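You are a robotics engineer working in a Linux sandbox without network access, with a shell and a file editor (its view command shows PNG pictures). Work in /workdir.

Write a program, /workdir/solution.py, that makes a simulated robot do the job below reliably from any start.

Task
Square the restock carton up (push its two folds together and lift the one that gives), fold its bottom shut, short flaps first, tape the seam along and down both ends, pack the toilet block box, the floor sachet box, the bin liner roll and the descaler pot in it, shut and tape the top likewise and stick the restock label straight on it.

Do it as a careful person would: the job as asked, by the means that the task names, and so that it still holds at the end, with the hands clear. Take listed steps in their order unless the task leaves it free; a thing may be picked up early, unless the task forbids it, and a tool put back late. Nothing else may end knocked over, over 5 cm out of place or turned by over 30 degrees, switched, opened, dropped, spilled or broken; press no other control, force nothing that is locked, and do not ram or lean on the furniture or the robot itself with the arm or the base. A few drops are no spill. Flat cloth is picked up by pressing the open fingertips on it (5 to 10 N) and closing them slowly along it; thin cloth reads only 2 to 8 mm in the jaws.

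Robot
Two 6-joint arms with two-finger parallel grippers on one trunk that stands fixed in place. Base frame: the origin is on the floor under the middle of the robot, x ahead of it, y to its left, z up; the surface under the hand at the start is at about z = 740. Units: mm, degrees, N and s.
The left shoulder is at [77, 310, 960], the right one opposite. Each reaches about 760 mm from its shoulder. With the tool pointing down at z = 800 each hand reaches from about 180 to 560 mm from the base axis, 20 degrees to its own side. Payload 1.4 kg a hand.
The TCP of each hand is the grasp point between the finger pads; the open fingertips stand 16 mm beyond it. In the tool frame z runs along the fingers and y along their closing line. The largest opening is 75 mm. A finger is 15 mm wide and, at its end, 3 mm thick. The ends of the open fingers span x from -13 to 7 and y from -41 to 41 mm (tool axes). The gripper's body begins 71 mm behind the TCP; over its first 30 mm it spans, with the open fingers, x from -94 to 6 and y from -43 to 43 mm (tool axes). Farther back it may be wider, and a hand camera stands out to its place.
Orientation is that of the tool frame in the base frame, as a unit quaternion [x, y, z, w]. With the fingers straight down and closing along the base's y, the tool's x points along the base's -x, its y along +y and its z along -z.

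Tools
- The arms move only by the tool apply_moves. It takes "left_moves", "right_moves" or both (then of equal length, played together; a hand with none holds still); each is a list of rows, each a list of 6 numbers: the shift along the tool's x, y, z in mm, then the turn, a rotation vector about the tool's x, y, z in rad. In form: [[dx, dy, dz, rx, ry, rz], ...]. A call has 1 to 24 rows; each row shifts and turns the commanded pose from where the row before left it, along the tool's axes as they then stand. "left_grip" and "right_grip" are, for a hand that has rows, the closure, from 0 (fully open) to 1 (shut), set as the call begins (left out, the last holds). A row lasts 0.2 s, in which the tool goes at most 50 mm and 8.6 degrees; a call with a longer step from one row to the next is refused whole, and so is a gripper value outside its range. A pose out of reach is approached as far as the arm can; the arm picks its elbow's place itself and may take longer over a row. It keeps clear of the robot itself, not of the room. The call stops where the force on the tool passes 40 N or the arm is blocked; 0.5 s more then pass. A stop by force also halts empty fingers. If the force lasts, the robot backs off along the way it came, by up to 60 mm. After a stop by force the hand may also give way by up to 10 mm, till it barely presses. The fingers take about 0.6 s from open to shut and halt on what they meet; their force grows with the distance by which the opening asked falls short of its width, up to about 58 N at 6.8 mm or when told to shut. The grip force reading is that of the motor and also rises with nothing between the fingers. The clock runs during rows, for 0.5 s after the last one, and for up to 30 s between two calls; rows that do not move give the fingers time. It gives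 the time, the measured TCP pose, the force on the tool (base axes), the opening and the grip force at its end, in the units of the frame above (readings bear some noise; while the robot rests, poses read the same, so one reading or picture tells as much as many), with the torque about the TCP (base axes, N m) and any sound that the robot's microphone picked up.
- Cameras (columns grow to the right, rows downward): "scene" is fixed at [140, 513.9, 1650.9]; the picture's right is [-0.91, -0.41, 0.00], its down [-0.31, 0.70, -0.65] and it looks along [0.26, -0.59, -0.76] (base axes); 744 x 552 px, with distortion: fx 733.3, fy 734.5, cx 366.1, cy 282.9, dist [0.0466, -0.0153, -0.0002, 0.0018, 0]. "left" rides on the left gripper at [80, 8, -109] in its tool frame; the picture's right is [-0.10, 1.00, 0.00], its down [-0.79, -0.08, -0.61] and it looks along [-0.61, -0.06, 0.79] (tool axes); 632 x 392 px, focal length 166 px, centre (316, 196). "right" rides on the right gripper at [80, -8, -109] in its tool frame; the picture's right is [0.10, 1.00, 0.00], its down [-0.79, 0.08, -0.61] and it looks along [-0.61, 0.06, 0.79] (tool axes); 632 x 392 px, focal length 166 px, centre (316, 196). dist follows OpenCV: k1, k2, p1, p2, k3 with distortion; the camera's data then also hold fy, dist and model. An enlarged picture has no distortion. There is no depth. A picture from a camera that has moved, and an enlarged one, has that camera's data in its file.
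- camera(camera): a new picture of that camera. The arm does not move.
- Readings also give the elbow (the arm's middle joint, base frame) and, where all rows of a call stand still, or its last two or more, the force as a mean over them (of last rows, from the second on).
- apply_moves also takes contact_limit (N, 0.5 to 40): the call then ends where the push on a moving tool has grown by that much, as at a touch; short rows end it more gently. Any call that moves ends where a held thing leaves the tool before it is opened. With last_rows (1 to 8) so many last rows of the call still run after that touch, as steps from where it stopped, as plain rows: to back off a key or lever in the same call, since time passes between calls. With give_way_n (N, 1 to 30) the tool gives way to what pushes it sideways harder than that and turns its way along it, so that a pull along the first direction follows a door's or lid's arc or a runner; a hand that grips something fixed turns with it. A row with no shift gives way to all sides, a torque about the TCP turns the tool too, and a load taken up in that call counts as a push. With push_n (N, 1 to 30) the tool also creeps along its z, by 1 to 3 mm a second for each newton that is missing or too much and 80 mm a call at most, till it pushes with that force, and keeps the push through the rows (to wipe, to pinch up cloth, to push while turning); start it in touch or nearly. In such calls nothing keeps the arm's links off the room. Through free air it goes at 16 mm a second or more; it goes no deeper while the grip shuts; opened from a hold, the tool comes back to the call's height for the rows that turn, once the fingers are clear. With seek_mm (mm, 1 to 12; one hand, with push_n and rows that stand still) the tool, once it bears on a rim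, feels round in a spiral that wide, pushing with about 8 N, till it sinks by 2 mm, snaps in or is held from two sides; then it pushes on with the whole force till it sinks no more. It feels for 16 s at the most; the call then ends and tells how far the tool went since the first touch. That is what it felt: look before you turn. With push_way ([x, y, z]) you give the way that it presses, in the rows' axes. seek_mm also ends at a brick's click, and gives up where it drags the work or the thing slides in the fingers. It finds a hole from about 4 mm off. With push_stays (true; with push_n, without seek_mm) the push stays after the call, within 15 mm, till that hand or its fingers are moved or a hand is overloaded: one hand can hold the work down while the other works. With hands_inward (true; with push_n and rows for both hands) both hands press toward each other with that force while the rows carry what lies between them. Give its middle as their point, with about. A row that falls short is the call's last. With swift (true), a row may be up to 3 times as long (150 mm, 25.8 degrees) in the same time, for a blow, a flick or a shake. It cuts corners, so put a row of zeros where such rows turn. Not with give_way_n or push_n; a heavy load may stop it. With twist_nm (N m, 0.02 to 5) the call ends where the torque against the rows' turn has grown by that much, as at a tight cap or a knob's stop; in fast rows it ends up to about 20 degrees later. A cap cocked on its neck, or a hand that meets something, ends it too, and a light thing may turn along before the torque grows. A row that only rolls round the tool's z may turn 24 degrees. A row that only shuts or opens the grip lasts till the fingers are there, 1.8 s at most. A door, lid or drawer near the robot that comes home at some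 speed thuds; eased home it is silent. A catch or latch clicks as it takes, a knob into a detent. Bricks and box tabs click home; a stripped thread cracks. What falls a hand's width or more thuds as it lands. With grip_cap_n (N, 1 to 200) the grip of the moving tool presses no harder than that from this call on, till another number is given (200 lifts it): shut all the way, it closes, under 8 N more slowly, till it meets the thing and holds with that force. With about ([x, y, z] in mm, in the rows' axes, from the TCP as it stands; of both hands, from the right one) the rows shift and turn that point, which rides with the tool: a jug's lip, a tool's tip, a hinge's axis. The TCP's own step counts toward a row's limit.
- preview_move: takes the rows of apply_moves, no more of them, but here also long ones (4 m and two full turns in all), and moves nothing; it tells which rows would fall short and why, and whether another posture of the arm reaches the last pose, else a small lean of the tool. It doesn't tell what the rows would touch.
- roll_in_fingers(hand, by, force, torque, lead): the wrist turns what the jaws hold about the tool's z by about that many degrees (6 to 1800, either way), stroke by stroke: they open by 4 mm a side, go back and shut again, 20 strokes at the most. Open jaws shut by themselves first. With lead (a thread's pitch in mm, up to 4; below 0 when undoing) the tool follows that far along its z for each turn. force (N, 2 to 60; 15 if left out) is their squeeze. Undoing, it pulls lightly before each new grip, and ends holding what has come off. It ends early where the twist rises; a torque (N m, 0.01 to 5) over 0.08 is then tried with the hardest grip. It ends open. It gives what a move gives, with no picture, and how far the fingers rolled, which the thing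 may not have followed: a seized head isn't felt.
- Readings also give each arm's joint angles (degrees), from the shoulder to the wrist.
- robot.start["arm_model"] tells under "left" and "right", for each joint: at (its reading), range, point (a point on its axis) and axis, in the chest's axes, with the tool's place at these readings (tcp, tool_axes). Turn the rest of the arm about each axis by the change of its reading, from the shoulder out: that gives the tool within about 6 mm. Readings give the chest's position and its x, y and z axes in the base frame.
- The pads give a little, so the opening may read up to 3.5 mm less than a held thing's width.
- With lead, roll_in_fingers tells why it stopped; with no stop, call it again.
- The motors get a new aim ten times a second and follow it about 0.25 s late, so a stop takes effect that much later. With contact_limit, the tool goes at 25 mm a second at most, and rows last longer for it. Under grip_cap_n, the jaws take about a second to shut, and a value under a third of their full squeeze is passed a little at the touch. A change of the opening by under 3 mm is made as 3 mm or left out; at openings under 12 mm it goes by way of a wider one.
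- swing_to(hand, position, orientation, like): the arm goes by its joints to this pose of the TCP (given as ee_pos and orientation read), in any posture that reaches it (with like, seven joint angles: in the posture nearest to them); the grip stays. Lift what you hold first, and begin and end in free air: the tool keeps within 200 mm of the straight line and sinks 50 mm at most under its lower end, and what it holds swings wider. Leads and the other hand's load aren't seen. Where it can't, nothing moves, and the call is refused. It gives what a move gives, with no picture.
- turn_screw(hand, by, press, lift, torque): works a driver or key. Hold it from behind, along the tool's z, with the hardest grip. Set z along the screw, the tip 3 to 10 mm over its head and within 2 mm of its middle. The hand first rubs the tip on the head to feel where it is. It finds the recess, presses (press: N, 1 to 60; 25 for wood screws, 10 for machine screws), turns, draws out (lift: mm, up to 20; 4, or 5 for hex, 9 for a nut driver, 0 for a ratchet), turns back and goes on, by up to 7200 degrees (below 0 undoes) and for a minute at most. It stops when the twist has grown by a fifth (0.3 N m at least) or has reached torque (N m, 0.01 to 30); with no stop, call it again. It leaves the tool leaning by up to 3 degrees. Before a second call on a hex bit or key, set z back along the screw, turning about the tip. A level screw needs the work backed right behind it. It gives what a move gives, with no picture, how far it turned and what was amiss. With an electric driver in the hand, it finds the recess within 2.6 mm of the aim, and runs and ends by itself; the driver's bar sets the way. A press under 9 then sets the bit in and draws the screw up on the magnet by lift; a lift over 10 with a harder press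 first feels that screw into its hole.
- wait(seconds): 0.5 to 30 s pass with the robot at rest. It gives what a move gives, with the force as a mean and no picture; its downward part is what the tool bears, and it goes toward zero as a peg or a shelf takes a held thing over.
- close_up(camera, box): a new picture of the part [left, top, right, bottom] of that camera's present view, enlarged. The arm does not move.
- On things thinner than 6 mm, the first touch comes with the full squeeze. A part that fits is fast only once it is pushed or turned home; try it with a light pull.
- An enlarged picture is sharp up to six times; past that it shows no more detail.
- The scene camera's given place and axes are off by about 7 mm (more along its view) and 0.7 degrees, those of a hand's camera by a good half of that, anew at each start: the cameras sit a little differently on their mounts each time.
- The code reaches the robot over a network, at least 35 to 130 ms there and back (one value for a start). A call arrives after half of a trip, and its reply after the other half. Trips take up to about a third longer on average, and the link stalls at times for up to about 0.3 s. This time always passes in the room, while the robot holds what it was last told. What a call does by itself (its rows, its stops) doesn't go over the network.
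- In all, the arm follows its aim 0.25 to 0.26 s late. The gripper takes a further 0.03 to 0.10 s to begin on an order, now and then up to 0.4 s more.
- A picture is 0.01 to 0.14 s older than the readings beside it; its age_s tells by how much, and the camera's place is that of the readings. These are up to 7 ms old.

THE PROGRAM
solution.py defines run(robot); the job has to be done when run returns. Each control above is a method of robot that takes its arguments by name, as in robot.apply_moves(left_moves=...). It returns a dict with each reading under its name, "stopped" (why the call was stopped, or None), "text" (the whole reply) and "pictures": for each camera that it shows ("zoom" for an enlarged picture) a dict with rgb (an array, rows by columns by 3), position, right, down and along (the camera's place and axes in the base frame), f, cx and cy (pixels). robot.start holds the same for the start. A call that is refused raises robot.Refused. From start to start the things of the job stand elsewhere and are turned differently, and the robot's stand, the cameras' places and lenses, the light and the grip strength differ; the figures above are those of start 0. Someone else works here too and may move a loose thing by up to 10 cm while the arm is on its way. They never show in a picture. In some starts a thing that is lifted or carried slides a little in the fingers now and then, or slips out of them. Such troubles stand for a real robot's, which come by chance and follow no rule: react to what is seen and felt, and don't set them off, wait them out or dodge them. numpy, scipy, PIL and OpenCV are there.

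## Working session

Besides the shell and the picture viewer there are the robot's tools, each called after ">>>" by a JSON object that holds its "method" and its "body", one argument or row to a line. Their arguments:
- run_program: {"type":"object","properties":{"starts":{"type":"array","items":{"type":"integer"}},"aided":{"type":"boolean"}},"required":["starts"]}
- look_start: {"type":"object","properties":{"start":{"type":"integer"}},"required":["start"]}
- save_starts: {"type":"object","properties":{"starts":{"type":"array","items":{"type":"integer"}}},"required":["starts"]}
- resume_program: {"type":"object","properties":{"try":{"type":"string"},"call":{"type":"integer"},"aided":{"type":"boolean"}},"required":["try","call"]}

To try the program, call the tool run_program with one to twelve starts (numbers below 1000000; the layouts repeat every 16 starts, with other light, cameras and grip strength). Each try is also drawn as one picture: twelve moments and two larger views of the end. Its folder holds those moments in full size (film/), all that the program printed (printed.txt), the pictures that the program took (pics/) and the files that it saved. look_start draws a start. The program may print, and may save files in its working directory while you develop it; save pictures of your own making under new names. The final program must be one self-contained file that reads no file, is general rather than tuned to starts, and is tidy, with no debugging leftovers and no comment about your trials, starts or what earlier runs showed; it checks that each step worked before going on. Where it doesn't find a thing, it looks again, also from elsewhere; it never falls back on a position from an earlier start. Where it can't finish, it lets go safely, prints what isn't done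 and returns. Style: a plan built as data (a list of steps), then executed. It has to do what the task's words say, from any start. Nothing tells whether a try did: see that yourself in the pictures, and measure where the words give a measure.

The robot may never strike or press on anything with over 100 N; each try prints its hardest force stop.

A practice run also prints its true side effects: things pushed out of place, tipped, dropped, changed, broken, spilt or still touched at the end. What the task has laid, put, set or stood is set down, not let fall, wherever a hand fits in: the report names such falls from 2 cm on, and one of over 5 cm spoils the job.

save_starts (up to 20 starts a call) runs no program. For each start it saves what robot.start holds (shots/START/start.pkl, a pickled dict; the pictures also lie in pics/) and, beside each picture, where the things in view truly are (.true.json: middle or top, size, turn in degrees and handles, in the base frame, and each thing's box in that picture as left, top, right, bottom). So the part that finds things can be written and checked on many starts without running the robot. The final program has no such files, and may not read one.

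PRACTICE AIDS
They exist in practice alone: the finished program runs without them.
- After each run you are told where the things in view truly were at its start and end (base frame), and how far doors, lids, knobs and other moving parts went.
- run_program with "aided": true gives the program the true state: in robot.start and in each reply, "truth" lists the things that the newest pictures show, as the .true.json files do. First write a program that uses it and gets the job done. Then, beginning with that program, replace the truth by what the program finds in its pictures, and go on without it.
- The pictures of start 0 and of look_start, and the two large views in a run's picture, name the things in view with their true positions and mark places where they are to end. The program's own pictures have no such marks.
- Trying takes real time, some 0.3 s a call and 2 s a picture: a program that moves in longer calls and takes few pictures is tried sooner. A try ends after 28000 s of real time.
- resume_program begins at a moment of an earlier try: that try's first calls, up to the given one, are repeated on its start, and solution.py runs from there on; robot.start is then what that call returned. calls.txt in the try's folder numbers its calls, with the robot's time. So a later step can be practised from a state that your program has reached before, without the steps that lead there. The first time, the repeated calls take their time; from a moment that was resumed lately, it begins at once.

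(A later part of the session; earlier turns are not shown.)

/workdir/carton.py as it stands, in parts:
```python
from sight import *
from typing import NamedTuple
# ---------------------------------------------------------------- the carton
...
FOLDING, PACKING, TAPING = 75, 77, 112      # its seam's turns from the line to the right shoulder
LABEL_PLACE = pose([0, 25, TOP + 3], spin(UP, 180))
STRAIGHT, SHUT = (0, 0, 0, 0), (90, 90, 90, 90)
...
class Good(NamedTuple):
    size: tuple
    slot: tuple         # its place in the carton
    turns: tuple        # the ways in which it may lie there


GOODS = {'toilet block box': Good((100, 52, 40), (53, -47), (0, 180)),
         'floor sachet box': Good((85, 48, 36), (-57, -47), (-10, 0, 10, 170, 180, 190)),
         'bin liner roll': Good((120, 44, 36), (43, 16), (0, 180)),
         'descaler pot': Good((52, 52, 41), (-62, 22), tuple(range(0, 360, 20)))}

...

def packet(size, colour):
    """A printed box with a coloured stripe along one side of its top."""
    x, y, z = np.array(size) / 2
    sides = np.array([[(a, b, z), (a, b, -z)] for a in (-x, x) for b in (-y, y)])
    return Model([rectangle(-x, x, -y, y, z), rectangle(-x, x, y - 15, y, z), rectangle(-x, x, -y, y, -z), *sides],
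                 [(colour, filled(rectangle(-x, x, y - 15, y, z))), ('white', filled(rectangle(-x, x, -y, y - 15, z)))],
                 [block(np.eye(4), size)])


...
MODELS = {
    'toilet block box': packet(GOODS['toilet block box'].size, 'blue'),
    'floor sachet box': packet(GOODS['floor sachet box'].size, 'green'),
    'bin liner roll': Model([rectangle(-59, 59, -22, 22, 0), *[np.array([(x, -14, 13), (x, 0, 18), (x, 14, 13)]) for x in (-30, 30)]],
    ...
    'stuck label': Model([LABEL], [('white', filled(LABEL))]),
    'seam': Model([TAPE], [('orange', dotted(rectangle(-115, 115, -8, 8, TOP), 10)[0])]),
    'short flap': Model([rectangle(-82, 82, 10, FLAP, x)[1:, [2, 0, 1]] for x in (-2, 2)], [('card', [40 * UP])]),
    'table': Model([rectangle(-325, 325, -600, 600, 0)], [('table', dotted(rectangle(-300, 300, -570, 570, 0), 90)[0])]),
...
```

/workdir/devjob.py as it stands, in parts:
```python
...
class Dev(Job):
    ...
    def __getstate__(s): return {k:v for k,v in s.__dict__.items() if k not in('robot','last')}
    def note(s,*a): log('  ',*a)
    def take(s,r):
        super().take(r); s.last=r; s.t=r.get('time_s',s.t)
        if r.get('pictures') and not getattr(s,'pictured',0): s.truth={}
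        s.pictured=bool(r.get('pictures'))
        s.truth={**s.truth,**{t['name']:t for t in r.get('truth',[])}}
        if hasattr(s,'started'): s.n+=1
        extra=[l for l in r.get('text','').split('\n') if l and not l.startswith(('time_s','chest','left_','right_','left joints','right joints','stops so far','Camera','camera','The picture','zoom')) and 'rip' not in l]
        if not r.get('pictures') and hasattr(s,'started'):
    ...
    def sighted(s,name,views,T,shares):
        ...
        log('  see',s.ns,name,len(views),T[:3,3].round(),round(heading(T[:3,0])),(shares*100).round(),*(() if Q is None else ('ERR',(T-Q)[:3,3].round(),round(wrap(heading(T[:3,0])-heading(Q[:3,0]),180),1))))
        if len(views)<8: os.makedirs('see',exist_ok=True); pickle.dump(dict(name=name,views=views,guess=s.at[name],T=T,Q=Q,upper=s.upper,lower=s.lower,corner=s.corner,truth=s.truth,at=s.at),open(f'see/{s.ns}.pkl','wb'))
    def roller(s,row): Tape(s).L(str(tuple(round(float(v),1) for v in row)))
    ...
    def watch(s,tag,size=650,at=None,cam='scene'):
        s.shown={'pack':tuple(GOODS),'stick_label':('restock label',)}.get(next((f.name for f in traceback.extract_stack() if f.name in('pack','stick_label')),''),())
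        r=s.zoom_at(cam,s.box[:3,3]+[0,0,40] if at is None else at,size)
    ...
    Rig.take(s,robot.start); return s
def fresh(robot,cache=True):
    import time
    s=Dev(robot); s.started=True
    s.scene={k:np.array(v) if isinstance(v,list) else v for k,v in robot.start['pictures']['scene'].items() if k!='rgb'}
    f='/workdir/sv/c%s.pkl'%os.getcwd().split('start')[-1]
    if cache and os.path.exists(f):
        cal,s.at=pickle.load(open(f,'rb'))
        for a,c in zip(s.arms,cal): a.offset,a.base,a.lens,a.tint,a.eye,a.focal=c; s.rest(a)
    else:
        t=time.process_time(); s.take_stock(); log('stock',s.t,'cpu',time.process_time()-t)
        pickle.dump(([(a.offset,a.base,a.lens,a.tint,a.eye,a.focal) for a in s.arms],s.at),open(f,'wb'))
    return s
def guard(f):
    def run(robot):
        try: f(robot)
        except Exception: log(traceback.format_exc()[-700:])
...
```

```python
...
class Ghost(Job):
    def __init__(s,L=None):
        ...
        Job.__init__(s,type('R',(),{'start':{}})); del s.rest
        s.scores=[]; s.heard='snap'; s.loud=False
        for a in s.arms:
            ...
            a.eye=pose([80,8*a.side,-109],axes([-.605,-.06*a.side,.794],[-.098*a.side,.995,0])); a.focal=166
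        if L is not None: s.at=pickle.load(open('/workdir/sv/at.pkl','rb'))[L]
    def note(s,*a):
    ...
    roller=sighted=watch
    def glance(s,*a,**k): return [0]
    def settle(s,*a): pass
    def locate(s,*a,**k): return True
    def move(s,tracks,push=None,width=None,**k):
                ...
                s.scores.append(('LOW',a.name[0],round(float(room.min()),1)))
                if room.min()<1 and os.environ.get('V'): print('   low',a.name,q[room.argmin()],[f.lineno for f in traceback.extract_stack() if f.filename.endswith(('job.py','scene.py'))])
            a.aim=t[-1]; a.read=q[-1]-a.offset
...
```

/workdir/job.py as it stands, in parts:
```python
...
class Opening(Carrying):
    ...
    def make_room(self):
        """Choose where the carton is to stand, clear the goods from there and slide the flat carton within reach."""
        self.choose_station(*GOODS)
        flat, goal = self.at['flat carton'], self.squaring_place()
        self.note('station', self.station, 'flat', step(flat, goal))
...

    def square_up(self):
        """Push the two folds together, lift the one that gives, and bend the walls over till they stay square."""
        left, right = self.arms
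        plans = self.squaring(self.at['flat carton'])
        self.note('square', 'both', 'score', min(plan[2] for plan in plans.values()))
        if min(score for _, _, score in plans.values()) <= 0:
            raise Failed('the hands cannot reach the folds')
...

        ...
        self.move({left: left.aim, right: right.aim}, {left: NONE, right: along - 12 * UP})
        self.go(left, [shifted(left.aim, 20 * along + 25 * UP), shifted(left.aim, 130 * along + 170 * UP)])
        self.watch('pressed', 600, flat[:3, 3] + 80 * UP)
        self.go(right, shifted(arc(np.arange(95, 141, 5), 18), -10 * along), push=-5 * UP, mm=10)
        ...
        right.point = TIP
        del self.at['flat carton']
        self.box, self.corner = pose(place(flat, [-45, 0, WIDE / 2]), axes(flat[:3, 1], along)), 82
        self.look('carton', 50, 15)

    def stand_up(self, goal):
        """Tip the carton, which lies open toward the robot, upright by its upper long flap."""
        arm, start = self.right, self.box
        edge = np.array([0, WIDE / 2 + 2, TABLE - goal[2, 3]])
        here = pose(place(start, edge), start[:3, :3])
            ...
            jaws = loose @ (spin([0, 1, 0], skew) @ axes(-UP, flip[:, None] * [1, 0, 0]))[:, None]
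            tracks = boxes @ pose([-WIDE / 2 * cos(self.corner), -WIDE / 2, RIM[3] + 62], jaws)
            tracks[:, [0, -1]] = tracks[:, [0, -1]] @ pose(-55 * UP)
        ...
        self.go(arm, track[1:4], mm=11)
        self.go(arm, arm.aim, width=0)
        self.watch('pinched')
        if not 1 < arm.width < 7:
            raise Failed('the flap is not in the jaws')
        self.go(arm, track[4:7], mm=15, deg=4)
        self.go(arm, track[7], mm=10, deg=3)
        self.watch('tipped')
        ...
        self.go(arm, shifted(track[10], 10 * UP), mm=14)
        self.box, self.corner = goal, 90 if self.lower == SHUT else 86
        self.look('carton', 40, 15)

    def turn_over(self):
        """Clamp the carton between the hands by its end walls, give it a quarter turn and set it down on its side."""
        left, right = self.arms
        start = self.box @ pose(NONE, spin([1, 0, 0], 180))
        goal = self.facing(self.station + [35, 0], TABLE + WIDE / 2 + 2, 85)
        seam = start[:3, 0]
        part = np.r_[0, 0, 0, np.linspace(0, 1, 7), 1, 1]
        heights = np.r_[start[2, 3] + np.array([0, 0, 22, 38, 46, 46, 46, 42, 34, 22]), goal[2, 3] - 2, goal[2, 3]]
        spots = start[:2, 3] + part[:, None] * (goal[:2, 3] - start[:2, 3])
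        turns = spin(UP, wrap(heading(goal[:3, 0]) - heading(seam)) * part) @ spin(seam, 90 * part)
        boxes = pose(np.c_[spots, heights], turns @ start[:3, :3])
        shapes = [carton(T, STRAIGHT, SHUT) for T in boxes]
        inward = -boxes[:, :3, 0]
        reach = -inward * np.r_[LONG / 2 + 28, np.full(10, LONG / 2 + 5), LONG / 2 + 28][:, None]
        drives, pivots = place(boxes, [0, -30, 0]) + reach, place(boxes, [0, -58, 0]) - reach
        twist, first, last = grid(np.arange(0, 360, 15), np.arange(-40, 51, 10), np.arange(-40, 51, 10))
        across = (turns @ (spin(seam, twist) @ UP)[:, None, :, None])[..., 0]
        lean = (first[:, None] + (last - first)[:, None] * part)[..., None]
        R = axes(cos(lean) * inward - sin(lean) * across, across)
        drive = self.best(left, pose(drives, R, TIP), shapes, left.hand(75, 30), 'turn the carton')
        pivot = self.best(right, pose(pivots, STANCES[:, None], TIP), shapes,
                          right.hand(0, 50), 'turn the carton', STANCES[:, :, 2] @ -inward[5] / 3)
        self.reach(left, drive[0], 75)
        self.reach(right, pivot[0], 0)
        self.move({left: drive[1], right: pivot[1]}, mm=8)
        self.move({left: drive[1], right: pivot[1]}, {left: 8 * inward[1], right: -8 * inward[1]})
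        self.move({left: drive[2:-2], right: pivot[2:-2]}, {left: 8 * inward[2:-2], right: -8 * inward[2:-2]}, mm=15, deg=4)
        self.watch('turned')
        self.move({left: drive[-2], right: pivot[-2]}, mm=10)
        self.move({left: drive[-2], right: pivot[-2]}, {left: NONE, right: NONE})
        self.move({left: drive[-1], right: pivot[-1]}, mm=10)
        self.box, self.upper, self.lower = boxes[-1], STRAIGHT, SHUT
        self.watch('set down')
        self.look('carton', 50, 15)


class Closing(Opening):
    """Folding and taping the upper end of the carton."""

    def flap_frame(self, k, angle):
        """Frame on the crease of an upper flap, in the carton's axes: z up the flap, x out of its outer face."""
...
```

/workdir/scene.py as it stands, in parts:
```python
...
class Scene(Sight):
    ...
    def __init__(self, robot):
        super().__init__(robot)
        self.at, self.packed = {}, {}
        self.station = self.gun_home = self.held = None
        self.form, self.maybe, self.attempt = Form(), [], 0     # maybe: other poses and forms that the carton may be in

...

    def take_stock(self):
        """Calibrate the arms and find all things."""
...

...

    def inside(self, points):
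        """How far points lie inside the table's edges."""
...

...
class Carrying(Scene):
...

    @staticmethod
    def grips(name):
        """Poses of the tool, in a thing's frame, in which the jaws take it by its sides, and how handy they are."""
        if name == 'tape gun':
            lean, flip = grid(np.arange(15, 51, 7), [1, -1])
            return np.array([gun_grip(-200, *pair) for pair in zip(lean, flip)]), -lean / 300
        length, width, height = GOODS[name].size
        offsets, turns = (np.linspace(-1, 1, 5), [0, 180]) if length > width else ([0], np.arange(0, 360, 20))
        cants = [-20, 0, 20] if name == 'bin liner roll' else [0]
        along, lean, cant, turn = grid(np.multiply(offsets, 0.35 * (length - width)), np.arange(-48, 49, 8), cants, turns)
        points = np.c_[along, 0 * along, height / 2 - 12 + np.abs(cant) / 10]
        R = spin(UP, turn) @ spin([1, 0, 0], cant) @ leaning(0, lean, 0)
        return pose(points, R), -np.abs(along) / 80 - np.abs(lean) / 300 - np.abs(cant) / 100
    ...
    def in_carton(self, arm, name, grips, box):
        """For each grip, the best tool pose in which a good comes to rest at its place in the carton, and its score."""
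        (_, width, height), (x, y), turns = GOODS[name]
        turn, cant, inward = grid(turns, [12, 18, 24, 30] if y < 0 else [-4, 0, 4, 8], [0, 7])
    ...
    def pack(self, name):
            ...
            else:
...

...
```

View /workdir/v/a.png

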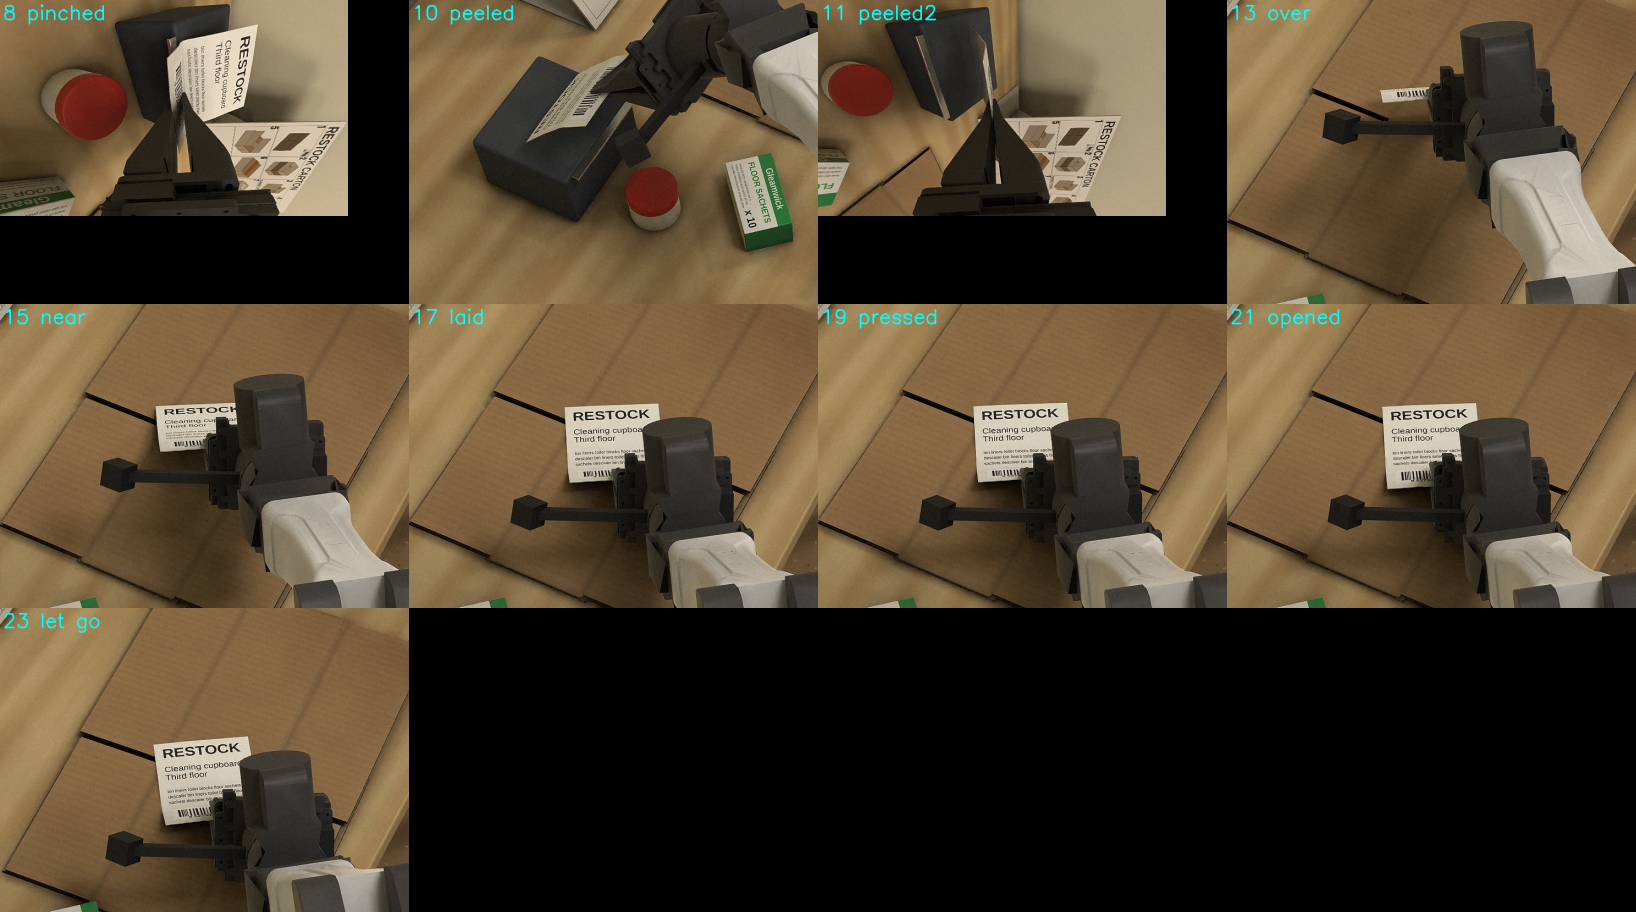

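```bash
cd /workdir && python3 - <<'EOF'
import re
s=open('job.py').read()
def rep(a,b,n=1):
    global s
    assert s.count(a)>=1,a
    s=s.replace(a,b)
# ---- square_up
rep("""        left, right = self.arms
        plans = self.squaring(self.at['flat carton'])""","""        left, right = self.arms
        if 'carton' in self.at:
            return
        plans = self.squaring(self.at['flat carton'])""")
rep("""        self.go(left, [shifted(left.aim, 20 * along + 25 * UP), shifted(left.aim, 130 * along + 170 * UP)])
""","""        del self.at['flat carton']
        self.box = pose(place(flat, [-15, 0, WIDE / 2]), axes(flat[:3, 1], along))
        self.go(left, shifted(left.aim, 25 * along + 30 * UP))
        self.park(left)
""")
rep("""        del self.at['flat carton']
        self.box, self.corner = pose(place(flat, [-45, 0, WIDE / 2]), axes(flat[:3, 1], along)), 82
""","""        self.box, self.form = shifted(self.box, -30 * along), Form(corner=80)
""")
# ---- stand_up
rep("""    def stand_up(self, goal):
        \"\"\"Tip the carton, which lies open toward the robot, upright by its upper long flap.\"\"\"
        arm, start = self.right, self.box
""","""    def stand_up(self, height, turn):
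        \"\"\"Tip the carton, which lies open toward the robot, upright by its upper long flap.\"\"\"
        arm, start, goal = self.right, self.box, self.facing(self.station, height, turn)
        if start[2, 2] > 0.5:
            return
""")
rep("cos(self.corner)","cos(self.form.corner)")
rep("""        self.go(arm, track[4:7], mm=15, deg=4)
""","""        self.maybe = [(goal, self.form)]
        self.go(arm, track[4:7], mm=15, deg=4)
""")
rep("""        self.box, self.corner = goal, 90 if self.lower == SHUT else 86
        self.look('carton', 40, 15)
""","""        self.box, self.maybe = goal, [(goal @ np.linalg.inv(boxes[-1]) @ boxes[-1] @ pose(edge, spin([1, 0, 0], -90), edge), self.form)]
        self.look('carton', 40, 15)
        if self.box[2, 2] < 0.5:
            raise Failed('the carton has fallen back')
""".replace("goal @ np.linalg.inv(boxes[-1]) @ boxes[-1] @ pose","goal @ pose"))
i=s.index("    def turn_over(self):")
s=s[:i]+'''    def turn_over(self):
        """Clamp the carton between the hands by its end walls, give it a quarter turn and set it down on its side."""
        left, right = self.arms
        if self.box[2, 2] < 0.5:
            return
        start, form = self.box @ pose(NONE, spin([1, 0, 0], 180)), Form(lower=SHUT)
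        goal = self.facing(self.station + [35, 0], TABLE + WIDE / 2 + 2, 85)
        seam = start[:3, 0]
        part = np.r_[0, 0, 0, np.linspace(0, 1, 7), 1, 1]
        heights = TABLE + 136 * cos(90 * part) + 87 * sin(90 * part) + [0, 0, 16, 30, 26, 24, 24, 26, 30, 26, -2, 0]
        spots = start[:2, 3] + part[:, None] * (goal[:2, 3] - start[:2, 3])
        turns = spin(UP, wrap(heading(goal[:3, 0]) - heading(seam)) * part) @ spin(seam, 90 * part)
        boxes = pose(np.c_[spots, heights], turns @ start[:3, :3])
        shapes = [carton(T, form) for T in boxes]
        inward = -boxes[:, :3, 0]
        reach = -inward * np.r_[LONG / 2 + 28, np.full(10, LONG / 2 + 5), LONG / 2 + 28][:, None]
        drives, pivots = place(boxes, [0, -26, 0]) + reach, place(boxes, [0, -42, 0]) - reach
        twist, first, last = grid(np.arange(0, 360, 15), np.arange(-40, 51, 10), np.arange(-40, 51, 10))
        across = (turns @ (spin(seam, twist) @ UP)[:, None, :, None])[..., 0]
        lean = (first[:, None] + (last - first)[:, None] * part)[..., None]
        R = axes(cos(lean) * inward - sin(lean) * across, across)
        drive = self.best(left, pose(drives, R, TIP), shapes, left.hand(75, 30), 'turn the carton')
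        pivot = self.best(right, pose(pivots, STANCES[:, None], TIP), shapes,
                          right.hand(0, 50), 'turn the carton', STANCES[:, :, 2] @ -inward[5] / 3)
        self.reach(left, drive[0], 75)
        self.reach(right, pivot[0], 0)
        self.maybe = [(boxes[-1], form)]
        self.move({left: drive[1], right: pivot[1]}, mm=8)
        self.move({left: drive[1], right: pivot[1]}, {left: 8 * inward[1], right: -8 * inward[1]})
        for rows in (slice(2, 6), slice(6, 8), slice(8, 10)):
            self.move({left: drive[rows], right: pivot[rows]}, {left: 8 * inward[rows], right: -8 * inward[rows]}, mm=15, deg=4)
            self.watch('turning')
        self.move({left: drive[-2], right: pivot[-2]}, mm=10)
        self.move({left: drive[-2], right: pivot[-2]}, {left: NONE, right: NONE})
        self.move({left: drive[-1], right: pivot[-1]}, mm=10)
        self.maybe, self.box, self.form = [(self.box, self.form)], boxes[-1], form
        self.watch('set down')
        self.look('carton', 50, 15)
        if self.box[2, 2] > 0.5:
            raise Failed('the carton has not turned')


class Closing(Opening):
    """Folding and taping the upper end of the carton."""

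    def flap_point(self, k, angles, radii, along=0):
        """Where a fingertip lies on the outside of an upper flap at these angles, and the flap's outward normals."""
        frames = self.box @ shifted(flap_frame(k, angles), [along, 0, 0])
        return frames[:, :3, 3] + 5 * frames[:, :3, 0] + np.reshape(radii, (-1, 1)) * frames[:, :3, 2], frames[:, :3, 0]

    def bears(self, arm, what):
        """Check that a hand which presses on the flaps has come down to the carton's top, and no farther."""
        self.note('bears', arm.name, place(np.linalg.inv(self.box), arm.tip) - TOP * UP)
        if not -22 < arm.tip[2] - self.box[2, 3] - TOP < 22:
            raise Failed(f'{what} not lie flat')

    def fold_short(self):
        """Bend both short flaps in, so far that they spring back to lie nearly flat."""
        if self.form.upper[2]:
            return
        angles = np.r_[-15, np.linspace(0, 124, 10)]
        shapes = [self.shape(upper=(max(a, 0) + 10, max(a, 0) + 10, 0, 0), corner=90) for a in angles]
        tracks, pushes = {}, {}
        for k, arm in enumerate(self.arms):
            beyond = block(self.box, (300, 300, 2000), [-arm.side * 130, 0, 0])
            points, normals = self.flap_point(k, angles, np.interp(angles, [0, 90], [70, 64]))
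            others = [[self.left.body(T, 0)] for T in tracks[self.left]] if k else [[beyond]] * len(angles)
            tracks[arm] = self.stroke(arm, points, [s + o for s, o in zip(shapes, others)], arm.hand(0, 30), 'fold a short flap')
            pushes[arm] = -normals * np.interp(angles, [0, 15, 60, 100], [0, 3.5, 7, 5])[:, None]
        for arm in self.arms:
            self.reach(arm, tracks[arm][0], 0)
        self.move({arm: track[1:] for arm, track in tracks.items()}, {arm: f[1:] for arm, f in pushes.items()}, mm=8)
        self.watch('short in')
        lowest = max(arm.tip[2] for arm in self.arms) - self.box[2, 3]
        self.move({arm: shifted(arm.aim, 75 * UP + 10 * arm.side * self.box[:3, 0]) for arm in self.arms}, dict.fromkeys(self.arms, NONE), mm=15)
        self.reform(upper=(65, 65, 0, 0), corner=90)
        self.watch('free')
        views, angles = self.look('carton'), np.arange(-10, 101, 4)
        edges = np.array([MODELS['short flap'].agreement(self.box @ flap_frame(k, angles), views, 1.5, self.shape()[::3], 300)[1] for k in (0, 1)])
        self.note('short flaps', lowest, angles[edges.argmax(1)], edges[:, angles < 25].max(1) * 100, edges[:, angles > 40].max(1) * 100)
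        if lowest > TOP or (edges[:, angles < 25].max(1) > edges[:, angles > 40].max(1) + 0.15).any():
            raise Failed('a short flap is still up')

    def pinch_track(self, k, angles, boxes, others):
        """Poses in which the left hand holds the end of a long flap at these angles; first and last stand back."""
        side = 1 if k == 2 else -1
        skew, flip = grid(np.arange(30, 91, 10), [1, -1])
        jaws = spin([side, 0, 0], skew) @ axes(-UP, flip[:, None] * [0, 1, 0])
        tracks = boxes @ flap_frame(k, np.array(angles)) @ pose([0, -100 * side, 64], jaws)[:, None]
        tracks[:, [0, -1]] = tracks[:, [0, -1]] @ pose(-60 * UP)
        shapes = [self.shape(T, upper=(90, 90, *self.form.upper[2:])) for T in boxes]
        shapes = [shape[:3 * k + 1] + shape[3 * k + 2:] + more for shape, more in zip(shapes, others)]
        return self.best(self.left, tracks, shapes, self.left.hand(24, 20), 'bend a long flap')

    def bend_near(self):
        """Hold both short flaps down with the right hand while the left bends the near flap over them
        and draws the carton round by it."""
        left, right, box = self.left, self.right, self.box
        if self.form.upper[2]:
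            return
        goal = self.facing(self.station, box[2, 3], TAPING)
        head = np.arange(-20, 21, 5)
        bar = pose(place(box, [56, -15, RIM[0] + 2]), leaning(heading(box[:3, 0]) + head, 39, 180), TIP)
        bar = self.best(right, shifted(bar[:, None], np.outer([50, 0], UP)), [self.shape(upper=(115, 115, 0, -60))] * 2,
                        right.hand(0, 20), 'hold the short flaps', -np.abs(head) / 20)
        boxes = np.array([box] * 6 + [between(box, goal, 0.5)] + [goal] * 3)
        track = self.pinch_track(2, [0, 0, 20, 38, 66, 38, 38, 38, 57, 57], boxes, [[right.body(bar[1], 0)]] * 4 + [[]] * 6)
        self.reach(left, track[0], 50)
        self.reach(right, bar[0], 0)
        self.go(left, track[1], mm=15)
        self.pinch(left)
        self.go(left, track[1], push=-7 * UP)
        self.go(right, bar[1], push=-3 * UP, mm=8)
        self.watch('barred')
        self.go(left, track[2:4], push=-6 * UP, mm=6, deg=3)
        self.go(right, shifted(bar[1] @ pose(-20 * UP), 80 * UP), push=NONE, mm=12)
        self.go(left, track[4], push=-5 * UP, mm=6, deg=3)
        self.reform(upper=(88, 88, 55, 0))
        self.watch('bent')
        self.go(left, track[5], push=NONE, mm=8, deg=4)
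        self.box, self.maybe = goal, [(box, self.form)]
        self.go(left, track[6:8], mm=10, deg=3)
        self.go(left, track[8], push=-5 * UP, mm=6, deg=3)
        self.watch('turned')
        self.look('carton', 40, 20, [right])

    def shut_near(self):
        """Press the near flap shut with the right hand, once the carton stands as taping needs it."""
        left, right = self.arms
        goal = self.facing(self.station, self.box[2, 3], TAPING)
        self.note('off goal', step(goal, self.box) * [1, 1, 1, 57, 57, 57])
        if np.linalg.norm(step(goal, self.box) * [1, 1, 0, 0, 0, 200]) > 45:
            self.let_go()
            self.move_carton(goal)
        angles = np.r_[30, 45, 57, 70, 80, 90]
        points, normals = self.flap_point(2, angles, 64, -70)
        forces = -normals * np.array([0, 0, 3, 5, 6, 9])[:, None]
        shapes = [self.shape(upper=(90, 90, max(a, 55) + 8, self.form.upper[3])) + [left.body()] for a in angles]
        track = self.stroke(right, points, shapes, right.hand(0, 20), 'fold a long flap')
        self.reach(right, track[0], 0)
        self.go(right, track[1:3], push=forces[1:3], mm=8)
        if left.push.any():
            self.go(left, left.aim, push=NONE, width=30)
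            self.go(left, left.aim @ pose(-60 * UP), mm=12)
        self.go(right, track[3:], push=forces[3:], mm=8)
        self.watch('near shut')
        self.bears(right, 'the near flap does')
        self.reform(upper=(90, 90, 90, self.form.upper[3]))
        self.look('carton', arms=[left])

    def bend_far(self):
        """Bend the far flap in with the left hand, far enough to stay leaning."""
        left, right = self.arms
        if self.form.upper[3]:
            return
        track = self.pinch_track(3, [0, 0, 25, 50, 70, 50, 36, 36], np.array([self.box] * 8), [[right.body()]] * 8)
        self.reach(left, track[0], 50)
        self.go(left, track[1], mm=15)
        self.pinch(left)
        self.go(left, track[2:5], push=np.outer([-5, -5, -5], UP), mm=6, deg=3)
        self.reform(upper=(90, 90, 90, 36))
        self.watch('bent')
        self.go(left, track[5:7], push=NONE, mm=8, deg=4)
        self.go(left, left.aim, width=30)
        self.go(left, track[7], mm=12)

    def shut_far(self):
        """Shut the far flap with the open left hand, which then bears on both sides of the seam."""
        left, right, box = self.left, self.right, self.box
        angles = np.r_[10, 30, 45, 60, 75, 90]
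        points, normals = self.flap_point(3, angles, 64, 85)
        tilt, flip = grid(np.arange(0, 61, 10), [0, 180])
        tracks = pose(points + 22 * box[:3, 1] - 2 * normals, leaning(heading(box[:3, 0]) + 180, tilt, flip)[:, None], TIP)
        track = self.best(left, tracks, [self.shape(upper=SHUT) + [right.body()]] * 6, left.hand(44, 25), 'hold the flaps')
        self.reach(left, track[0], 44)
        self.go(left, track[1:], push=-normals[1:] * np.array([0, 2.5, 5, 6.5, 10])[:, None], mm=8)
        self.move({left: left.aim, right: right.aim}, {left: -15 * UP, right: NONE})
        self.go(right, shifted(right.aim, 40 * UP), mm=12)
        self.watch('held')
        self.bears(left, 'the long flaps do')
        self.reform(upper=SHUT)
        self.look('carton', arms=[right])

    def roll(self, frame, path, hold, cant=0):
        """Lead the gun's roller along rows of (x, z, lean, push along the seam, push down), while the left
        hand keeps the carton where it is. Returns how often the tape was heard to unroll."""
        left, right, seam = self.left, self.right, frame[:3, 0]
        x, z, lean, along, down = np.transpose(path)
        self.move({right: gun_pose(frame, x, z, lean, cant) @ TAPING_GRIP, left: [left.aim] * len(x)},
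                  {right: np.outer(along, seam) - np.outer(down, UP), left: -np.outer(0.65 * along, seam) - hold * UP}, mm=7, deg=3)
        self.roller(path[-1])
        if np.linalg.norm(right.working - place(right.aim, right.point)) > 28:
            raise Failed('the roller is stuck')
        return self.heard.count('rip')

    def hold_aside(self):
        """Move the left hand from the seam to where it holds the carton out of the tape gun's way."""
        left, right, box = self.left, self.right, self.box
        ahead = [(10, 10, 95), (60, 10, 110), (112, 10, 128), (144, 0, 145), (134, -20, 155), (134, -62, 155), (140, -60, 115)]
        bodies = [right.body(gun_pose(box, *row) @ TAPING_GRIP, berth=70) for row in ahead]
        x, k = grid([20, 60, 95], np.flatnonzero(STANCES[:, 2, 2] < -0.5))
        spots = pose(place(box, np.c_[x, 0 * x - 55, 0 * x + TOP + 2]), STANCES[k], TIP)
        hold = self.best(left, spots[:, None], [self.shape() + bodies], left.hand(0, 30), 'hold the carton', -x / 200)[0]
        self.go(left, left.aim, push=NONE)
        self.go(left, shifted(left.aim, 25 * UP + 10 * box[:3, 0]), mm=10)
        self.reach(left, shifted(hold, 25 * UP), 0)
        self.go(left, hold, mm=8)
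        self.go(left, hold, push=-8 * UP)
        self.watch('half')

    def tape(self):
        """Roll one strip up the near end wall, along the seam and down the far end wall, and cut it there."""
        left, right, box = self.left, self.right, self.box
        self.fetch('tape gun', right, TAPING_GRIP)
        right.point = place(np.linalg.inv(TAPING_GRIP), NONE)
        self.reach(right, gun_pose(box, -165, -66, 80) @ TAPING_GRIP)
        self.roll(box, [(-135, -66, 80, 0, 0), (-133, -66, 80, 5, 0)], 15)
        frame = box @ pose([place(np.linalg.inv(box), right.working)[0] + 133, 0, 0])
        near = self.roll(frame, [(-133, -7, 80, 5, -0.8)], 15)
        if not near:
            raise Failed('the tape does not take on the end wall')
        self.roll(frame, [(-135, -7, 80, 0, 0), (-141, 0, 82, 0, 0), (-139, 20, 85, 0, 0), (-128, 28, 88, 0, 0), (-111, 28, 90, 0, 0)], 15)
        along = self.roll(frame, [(-111, 14, 90, 0, 1), (-111, 11, 90, 0, 7)], 12)
        frame = frame @ pose([0, 0, place(np.linalg.inv(box), right.working)[2] - TOP - 11])
        along += self.roll(frame, [(-60, 11, 92, 0.5, 7)], 12) + self.roll(frame, [(10, 11, 95, 0.5, 7)], 12)
        self.hold_aside()
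        along += self.roll(frame, [(112, 11, 128, 0.5, 7)], 8)
        self.roll(frame, [(112, 12, 130, 0, 0), (120, 24, 134, 0, 0), (140, 20, 140, 0, 0), (150, 2, 148, 0, 0), (148, -16, 155, 0, 0)], 12, 3)
        far = self.roll(frame, [(136, -16, 155, 0, 0), (134, -16, 155, -4.5, 0)], 15, 3)
        frame = frame @ pose([place(np.linalg.inv(frame), right.working)[0] - 134, 0, 0])
        far += self.roll(frame, [(134, -66, 155, -4.5, 0.5)], 15, 3)
        self.note('rips', near, along, far)
        for lean in (130, 122, 114):
            self.roll(frame, [(max(136, 122 + 12 * cos(lean) + 28.6 * sin(lean)), -64, lean, -4.5, 0)], 15)
            if 'snap' in self.heard:
                break
        self.roll(frame, [(140, -62, lean, 0, 0), (160, -50, 125, 0, 0), (165, 35, 115, 0, 0)], 5)
        self.go(left, left.aim, push=NONE)
        self.go(left, shifted(left.aim, 40 * UP), mm=10)
        self.reform(taped=True)
        self.watch('taped')
        self.park(left)
        self.set_down()
        views = self.look('carton', 40, 15)
        self.watch('taped2', 400)
        seam = self.shows(views, place(self.box, dotted(rectangle(-115, 115, -8, 8, TOP), 10)[0]), 'orange')
        self.note('seam', seam)
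        if seam < 0.6 or not far:
            raise Failed('the tape does not cover the seam and both ends')


class Job(Closing):
    """The whole job."""

    def labelling(self, box):
        """The best way to lay the label on the carton at this pose: its score, the arm and the grip."""
        tilt, skew, flip = grid([15, 22, 29, 36], np.arange(-45, 46, 15), [1, -1])
        grips = pose([0, -44, 0], spin(UP, skew) @ axes(np.c_[0 * tilt, cos(tilt), -sin(tilt)], flip[:, None] * [1, 0, 0]), TIP)
        picks, puts, ways = self.at['label'] @ grips, box @ LABEL_PLACE @ grips, []
        room = [[TRUNK, *self.room(), *self.shape(box)]] * 3
        for arm in self.arms:
            scores = np.minimum(*[arm.rate(np.stack([T @ pose(-50 * UP), T, shifted(T, 70 * UP)], 1), room, arm.hand(width, bare))
                                  for T, width, bare in ((picks, 24, 30), (puts, 10, 50))])
            scores = np.where(scores > 0, scores.clip(None, 0.9) - np.abs(skew) / 100 - np.abs(tilt - 25) / 100, scores - 1)
            ways.append((scores.max(), arm, grips[scores.argmax()]))
        return max(ways, key=lambda way: way[0])

    def present(self):
        """Move the carton to where a hand can lay the label on it."""
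        x, y, turn = grid([-40, 0, 40], [-80, -40, 0], [75, 90, 105])
        boxes = pose(np.c_[self.station + np.c_[x, y], 0 * x + UPRIGHT], spin(UP, turn))
        rim = place(boxes, dotted(rectangle(-122, 122, -87, 87, 0), 60)[0])
        boxes = boxes[(clearance(rim, 0, self.room()[1:]) > 20) & (self.inside(rim).min(1) > 0)]
        merits = [self.labelling(box)[0] - np.linalg.norm(step(self.box, box) * [1, 1, 1, 0, 0, 100]) / 600 for box in boxes]
        if merits and max(merits) > self.labelling(self.box)[0] + 0.1:
            self.move_carton(boxes[np.argmax(merits)])

    def peel_label(self):
        """Pinch the label by its free end and lift it off its feeder."""
        if self.label:
            return
        score, arm, grip = self.labelling(self.box)
        self.note('label', arm.name, 'score', score, grip[:3, 2])
        if score < -1:
            raise Failed('no hand can bring the label to the carton')
        self.park(self.other(arm))
        self.reach(arm, self.at['label'] @ grip @ pose(-50 * UP), 26)
        self.confirm('label', [arm])
        pick = self.at['label'] @ grip
        self.go(arm, pick, mm=10)
        self.settle(arm, place(pick, TIP))
        self.go(arm, arm.aim, width=0)
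        self.watch('pinched', 300, pick[:3, 3], arm.name)
        self.go(arm, shifted(pick, 95 * UP), mm=6)
        self.watch('peeled', 300, arm.tip, arm.name)
        points = place(self.at['label'], filled(LABEL))
        left_behind = self.shows(self.glance(points, arms=[arm]), points, 'white')
        self.note('left behind', left_behind)
        if left_behind > 0.7:
            raise Failed('the label is still on its feeder')
        x, y = grid([-30, 0, 30], [0, 30])
        arm.held = np.c_[place(np.linalg.inv(grip), np.c_[x, y - 10, -25 - y]), np.full(6, 22)]
        self.label = arm, grip

    def dabbing(self, arm, points, others):
        """The best track in which a fingertip comes down on these points of the label, and its score."""
        points = place(self.box @ LABEL_PLACE, np.c_[points, np.zeros(len(points))])
        stances = STANCES[STANCES[:, 2, 2] < -0.5]
        tracks = pose(points, stances[:, None], TIP)
        scores = arm.rate(tracks, [[TRUNK, *self.room(), *self.shape(), *others]] * len(points), arm.hand(0, 30))
        scores = np.where(scores > 0, scores.clip(None, 1) - stances[:, 2, 2], scores)
        self.note('dab', arm.name, 'score', scores.max(), stances[scores.argmax(), :, 2])
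        return tracks[scores.argmax()], scores.max()

    def press(self, arm, T):
        self.go(arm, [shifted(T, 22 * UP), shifted(T, 6 * UP)], mm=16)
        self.go(arm, [T, T], push=np.outer([2, 7], -UP))

    def lift(self, arm):
        self.go(arm, [arm.aim, shifted(arm.aim, 22 * UP)], push=np.zeros((2, 3)), mm=11)

    def lay_label(self):
        """Bring the label's hanging end down on the carton first, lay the rest after it, and hold it
        down with the other hand while the fingers come off its glue."""
        if not self.label:
            return
        arm, grip = self.label
        helper, droop = self.other(arm), np.array([60, 44, 33, 22, 11, 0])
        way = self.box @ LABEL_PLACE @ pose(np.c_[0 * droop, 97 - 97 * cos(droop.clip(0, 44)), 105 * sin(droop)]) @ grip
        self.reach(arm, way[0])
        self.watch('over', 400)
        arm.held = NOTHING
        self.go(arm, way[1:], mm=6)
        self.go(arm, arm.aim, push=-3 * UP)
        self.watch('laid', 400)
        track, score = self.dabbing(helper, [(0, 30)], [arm.body(width=12, berth=60)])
        if score > 0:
            self.reach(helper, shifted(track[0], 22 * UP), 0)
            self.press(helper, track[0])
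        self.go(arm, arm.aim, push=NONE, width=12)
        self.label = None
        self.watch('opened', 400)
        self.go(arm, [way[-1] @ pose(-25 * UP), way[-1] @ pose(-60 * UP)], mm=6)
        self.watch('let go', 400)
        self.lift(helper)

    def smooth_label(self):
        """Press the label down all over, and see that it lies on the carton's top."""
        self.clear()
        self.look('carton')
        points = [(0, 0), (24, -38), (-24, -38), (-24, 0), (-24, 38), (24, 38), (24, 0)]
        arm, (track, score) = max(((arm, self.dabbing(arm, points, [])) for arm in self.arms), key=lambda way: way[1][1])
        if score <= 0:
            raise Failed('no hand can reach the label')
        self.reach(arm, shifted(track[0], 22 * UP), 0)
        for T in track:
            self.press(arm, T)
            self.lift(arm)
        self.watch('dabbed', 400)
        T, shares = MODELS['stuck label'].fit(self.look('carton'), self.box @ LABEL_PLACE, 30, 20)
        off = step(self.box @ LABEL_PLACE, T)
        self.note('stuck', off[:2], np.degrees(off[5]), shares * 100)
        if shares[0] < 0.6:
            raise Failed('the label is not on the carton')
        if abs(np.degrees(off[5])) > 8:
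            print(f'The label is stuck {abs(np.degrees(off[5])):.0f} degrees askew.')


class Step(NamedTuple):
    what: str
    action: Callable
    args: tuple = ()
    back: int = 0       # how many earlier steps a failure undoes


def closing(end):
    return [Step(f'fold the short {end} flaps in', Job.fold_short),
            Step(f'bend the near {end} flap over them', Job.bend_near, back=1),
            Step(f'shut the near {end} flap', Job.shut_near),
            Step(f'bend the far {end} flap', Job.bend_far, back=1),
            Step(f'shut the far {end} flap', Job.shut_far, back=2),
            Step(f'tape the {end}', Job.tape, back=3)]


PLAN = [Step('find the things', Job.take_stock),
        Step('make room for the carton', Job.make_room),
        Step('square the carton up', Job.square_up, back=1),
        Step('stand it bottom up', Job.stand_up, (ON_FLAPS, FOLDING)),
        Step('lay the tape gun ready', Job.ready_gun),
        *closing('bottom'),
        Step('lay the carton on its side', Job.turn_over),
        Step('stand it on its bottom', Job.stand_up, (UPRIGHT, PACKING)),
        *[Step(f'pack the {name}', Job.pack, (name,)) for name in GOODS],
        *closing('top'),
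        Step('put the tape gun back', Job.return_gun),
        Step('turn the carton for the label', Job.present),
        Step('peel the label off', Job.peel_label),
        Step('lay the label on the carton', Job.lay_label),
        Step('press the label down', Job.smooth_label),
        Step('draw the hands clear', Job.clear)]
TRIES = 5


def execute(job, k=0):
    failures = [0] * len(PLAN)
    while k < len(PLAN):
        what, action, args, back = PLAN[k]
        job.attempt = failures[k]
        job.begin(k, what)
        try:
            action(job, *args)
            k += 1
        except (Failed, job.robot.Refused) as trouble:
            print(f'Could not {what}: {trouble}.')
            job.trouble(trouble)
            failures[k] += 1
            job.recover()
            if failures[k] == TRIES:
                print('Not done: ' + '; '.join(later.what for later in PLAN[k:]) + '.')
                return
            k -= back
    print('The job is done.')


def run(robot):
    execute(Job(robot))
'''
rep("""        self.go(arm, arm.aim, width=0)
        self.watch('pinched')
        if not 1 < arm.width < 7:
            raise Failed('the flap is not in the jaws')
""","""        self.pinch(arm)
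        self.watch('pinched')
""")
rep("""        self.choose_station(*GOODS)
        flat, goal""","""        if 'carton' in self.at:
            return
        self.choose_station(*GOODS)
        flat, goal""")
open('job.py','w').write(s)

s=open('scene.py').read()
rep("self.station = self.gun_home = self.held = None","self.station = self.gun_home = self.held = self.label = None")
rep('''    def take_stock(self):''','''    @staticmethod
    def shows(views, points, colour):
        """The share of this colour among the points, as far as the views have them in sight."""
        hits = known = 0
        for view in views:
            where = view.pixels(points)[None]
            sighted = cv2.remap(view.open, where, None, cv2.INTER_NEAREST) > 0
            hits += (sighted & (cv2.remap(view.colours, where, None, cv2.INTER_NEAREST) == list(COLOURS).index(colour))).sum()
            known += sighted.sum()
        return hits / max(known, len(points) / 4)

    def take_stock(self):''')
rep('''    def inside(self, points):''','''    def pinch(self, arm):
        self.go(arm, arm.aim, width=0)
        if not 1 < arm.width < 7:
            raise Failed('the flap is not in the jaws')

    def inside(self, points):''')
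rep('''                self.packed[name] = np.linalg.inv(self.box) @ self.at.pop(name)
                self.watch('packed')
''','''                self.watch('packed')
                self.tick_off(name, arm)
''')
rep('''    def ready_gun(self):''','''    def tick_off(self, name, arm):
        """See that a good lies in the carton."""
        x, y = grid(np.arange(-48, 49, 6), np.arange(-30, 31, 6))
        points = place(self.box, np.c_[GOODS[name].slot + np.c_[x, y], 0 * x + INSIDE + 38])
        share = self.shows(self.glance(points, arms=[arm]), points, GOODS[name].colour)
        self.note('in carton', name, share)
        if share < 0.02 and self.shows(self.look('carton'), points, GOODS[name].colour) < 0.01:
            self.at[name][2, 3] = TABLE + GOODS[name].size[2] / 2
            self.at[name] = pose(self.at[name][:3, 3], spin(UP, heading(self.at[name][:3, 0])))
            self.look(name, 200, 180)
            raise Failed(f'the {name} has not come into the carton')
        self.packed[name] = self.at.pop(name)

    def ready_gun(self):''')
s=s.rstrip()+'''

    def let_go(self):
        """Stop pushing, let go of the carton, put back what is held, and draw both hands clear."""
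        if self.held and self.held[1].width < LOADS[self.held[0]].width - 12:
            name, arm, grip, origin = self.held
            T = arm.now @ np.linalg.inv(grip)
            self.at[name], self.held = pose([*T[:2, 3], origin[2, 3]], spin(UP, heading(T[:3, 0]))), None
            arm.held, arm.weight = NOTHING, (0.0, NONE)
            self.lost.add(name)
        for arm in self.arms:
            keeps = self.held and arm is self.held[1] or self.label and arm is self.label[0]
            self.go(arm, arm.now, push=NONE, mm=12, **{} if keeps else dict(width=min(arm.width + 20, 75), grip_cap_n=200))
            arm.point = TIP
        if self.form.upper[2] > 60 and not self.form.taped:
            self.reform(upper=tuple(np.minimum(self.form.upper, (88, 88, 60, 50))))
        for arm in self.arms:
            self.withdraw(arm)
        if self.held:
            self.park(self.other(self.held[1]))
            self.set_down()
        self.clear()

    def recover(self):
        """After a failure: let go, and look where things are now."""
        for _ in range(3):
            try:
                self.let_go()
                for name in sorted(self.lost):
                    self.look(name, 130, 180)
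                    self.lost.remove(name)
                for name in {'carton', 'flat carton'} & set(self.at):
                    self.look(name, 50, 20)
                return
            except (Failed, self.robot.Refused) as trouble:
                print(f'While letting go: {trouble}.')
                self.trouble(trouble)
'''
rep("self.at, self.packed = {}, {}","self.at, self.packed, self.lost = {}, {}, set()")
rep("(_, width, height), (x, y), turns = GOODS[name]","(_, width, height), _, (x, y), turns = GOODS[name]")
open('scene.py','w').write(s)

s=open('carton.py').read()
rep("from typing import NamedTuple","from typing import Callable, NamedTuple")
rep("    size: tuple\n    slot","    size: tuple\n    colour: str\n    slot")
rep("Good((100, 52, 40), (","Good((100, 52, 40), 'blue', (")
rep("Good((85, 48, 36), (","Good((85, 48, 36), 'green', (")
rep("Good((120, 44, 36), (","Good((120, 44, 36), 'yellow', (")
rep("Good((52, 52, 41), (","Good((52, 52, 41), 'red', (")
rep("def packet(size, colour):","def packet(good):")
rep("    x, y, z = np.array(size) / 2\n","    (x, y, z), colour = np.array(good.size) / 2, good.colour\n")
rep("[block(np.eye(4), size)])","[block(np.eye(4), good.size)])")
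rep("packet(GOODS['toilet block box'].size, 'blue')","packet(GOODS['toilet block box'])")
rep("packet(GOODS['floor sachet box'].size, 'green')","packet(GOODS['floor sachet box'])")
rep("    'seam': Model([TAPE], [('orange', dotted(rectangle(-115, 115, -8, 8, TOP), 10)[0])]),\n","")
rep("pose([0, 25, TOP + 3]","pose([0, 20, TOP + 3]")
open('carton.py','w').write(s)

s=open('devjob.py').read()
rep("upper=s.upper,lower=s.lower,corner=s.corner","form=s.form,maybe=s.maybe")
i=s.index("def fresh(");j=s.index("def guard(")
s=s[:i]+'''def fresh(robot,cache=True):
    s=Dev(robot); s.started=True; s.cache=cache
    s.scene={k:np.array(v) if isinstance(v,list) else v for k,v in robot.start['pictures']['scene'].items() if k!='rgb'}
    return s
def stock(s):
    import time
    f='/workdir/sv/c%s.pkl'%os.getcwd().split('start')[-1]
    if s.cache and os.path.exists(f):
        cal,s.at=pickle.load(open(f,'rb')); s.gun_home=s.at['tape gun']
        for a,c in zip(s.arms,cal): a.offset,a.base,a.lens,a.tint,a.eye,a.focal=c; s.rest(a)
    else:
        t=time.process_time(); Job.take_stock(s); log('stock',s.t,'cpu',time.process_time()-t)
        pickle.dump(([(a.offset,a.base,a.lens,a.tint,a.eye,a.focal) for a in s.arms],s.at),open(f,'wb'))
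PLAN[0]=PLAN[0]._replace(action=stock)
'''+s[j:]
rep("    def note(s,*a): log('  ',*a)\n","""    def note(s,*a): log('  ',*a)
    def begin(s,k,what): s.k=k; log('#####',k,what,'t',s.t,'call',s.n); s.mark()
    def trouble(s,e):
        log('!!!!! TROUBLE',repr(e)[:300],[f.lineno for f in traceback.extract_tb(e.__traceback__)])
        s.troubles=getattr(s,'troubles',0)+1
        s.watch('trouble',800,None if 'carton' in s.at else [450,-130,780])
        if s.troubles>getattr(s,'most',4): raise SystemError('enough')
""")
rep("{'pack':tuple(GOODS),'stick_label':('restock label',)}.get(next((f.name for f in traceback.extract_stack() if f.name in('pack','stick_label')),''),())","next((v for f in traceback.extract_stack() for k,v in (('pack',tuple(GOODS)),('_label',('restock label',))) if f.name.endswith(k)),())")
open('devjob.py','w').write(s)

s=open('ghost.py').read()
rep("s.heard='snap'","s.heard='snap rip'")
rep("s.at=pickle.load(open('/workdir/sv/at.pkl','rb'))[L]","s.at=pickle.load(open('/workdir/sv/at.pkl','rb'))[L]; s.gun_home=s.at['tape gun']")
rep("    def glance(s,*a,**k): return [0]\n","""    def glance(s,*a,**k): return [0]
    def shows(s,v,p,c): return 0 if c=='white' else 1
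""")
s+='''Model.agreement=lambda s,p,*a: np.ones((2,len(p)))
Model.fit=lambda s,v,T,*a: (T,np.ones(2))
'''
open('ghost.py','w').write(s)
EOF
cat > g6.py <<'EOF'
from ghost import *
import time
LOUD=('make','square','lay the tape','pack','turn the','peel','lay the label','press','lay the carton','put')
def short(L,only=None):
    g=Ghost(L); o=[]; t0=time.time()
    for k,(name,f,args,_) in enumerate(PLAN):
        if not k: continue
        g.scores=[]; e=''
        try: f(g,*args)
        except Failed as x: e=' FAILED '+str(x)+str([f.lineno for f in traceback.extract_tb(x.__traceback__)])
        loud=name.startswith(LOUD)
        s=[x for x in g.scores if x[0]!='LOW' and (loud or x[2]<.4)]; lo=[x[2] for x in g.scores if x[0]=='LOW']
        if s or e or lo: o.append(f'[{k}] '+' '.join(f'{x[0][:4]}:{x[1]}{x[2]}' for x in s)+(f' LOW{min(lo)}' if lo else '')+e)
        if e or k==only: break
    print(L,g.station,*o,f'{time.time()-t0:.0f}s',flush=True)
if __name__=='__main__':
    for L in map(int,sys.argv[2:]): short(L,int(sys.argv[1]))
EOF
(OMP_NUM_THREADS=1 python3 g6.py 99 2 > v/g1.txt 2>&1 & OMP_NUM_THREADS=1 python3 g6.py 99 5 > v/g2.txt 2>&1; wait); cat v/g1.txt v/g2.txt
```

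```text
2 [ 420. -130.] [1] carr:f0.75 [2] squa:b1.33 [4] carr:t0.98 [8] bend:l0.28 [11] turn:l1.2 turn:r1.07 [13] pack:t1.03 [14] pack:f0.82 [15] carr:b0.71 pack:b0.6 [16] pack:d1.05 [18] bend:l0.15 [20] bend:l0.28 [23] carr:t1.0 [24] move:l1.13 move:r0.73 [25] labe:l0.86 [26] dab:r0.97 [27] dab:l1.91 dab:r2.0 14s
5 [ 430. -140.] [1] carr:t0.42 move:l1.1 move:r1.84 [2] squa:b1.07 [4] carr:t0.95 [8] bend:l0.28 [10]  FAILED no free way for the right arm[9, 458, 250, 115, 405, 323] 8s
```

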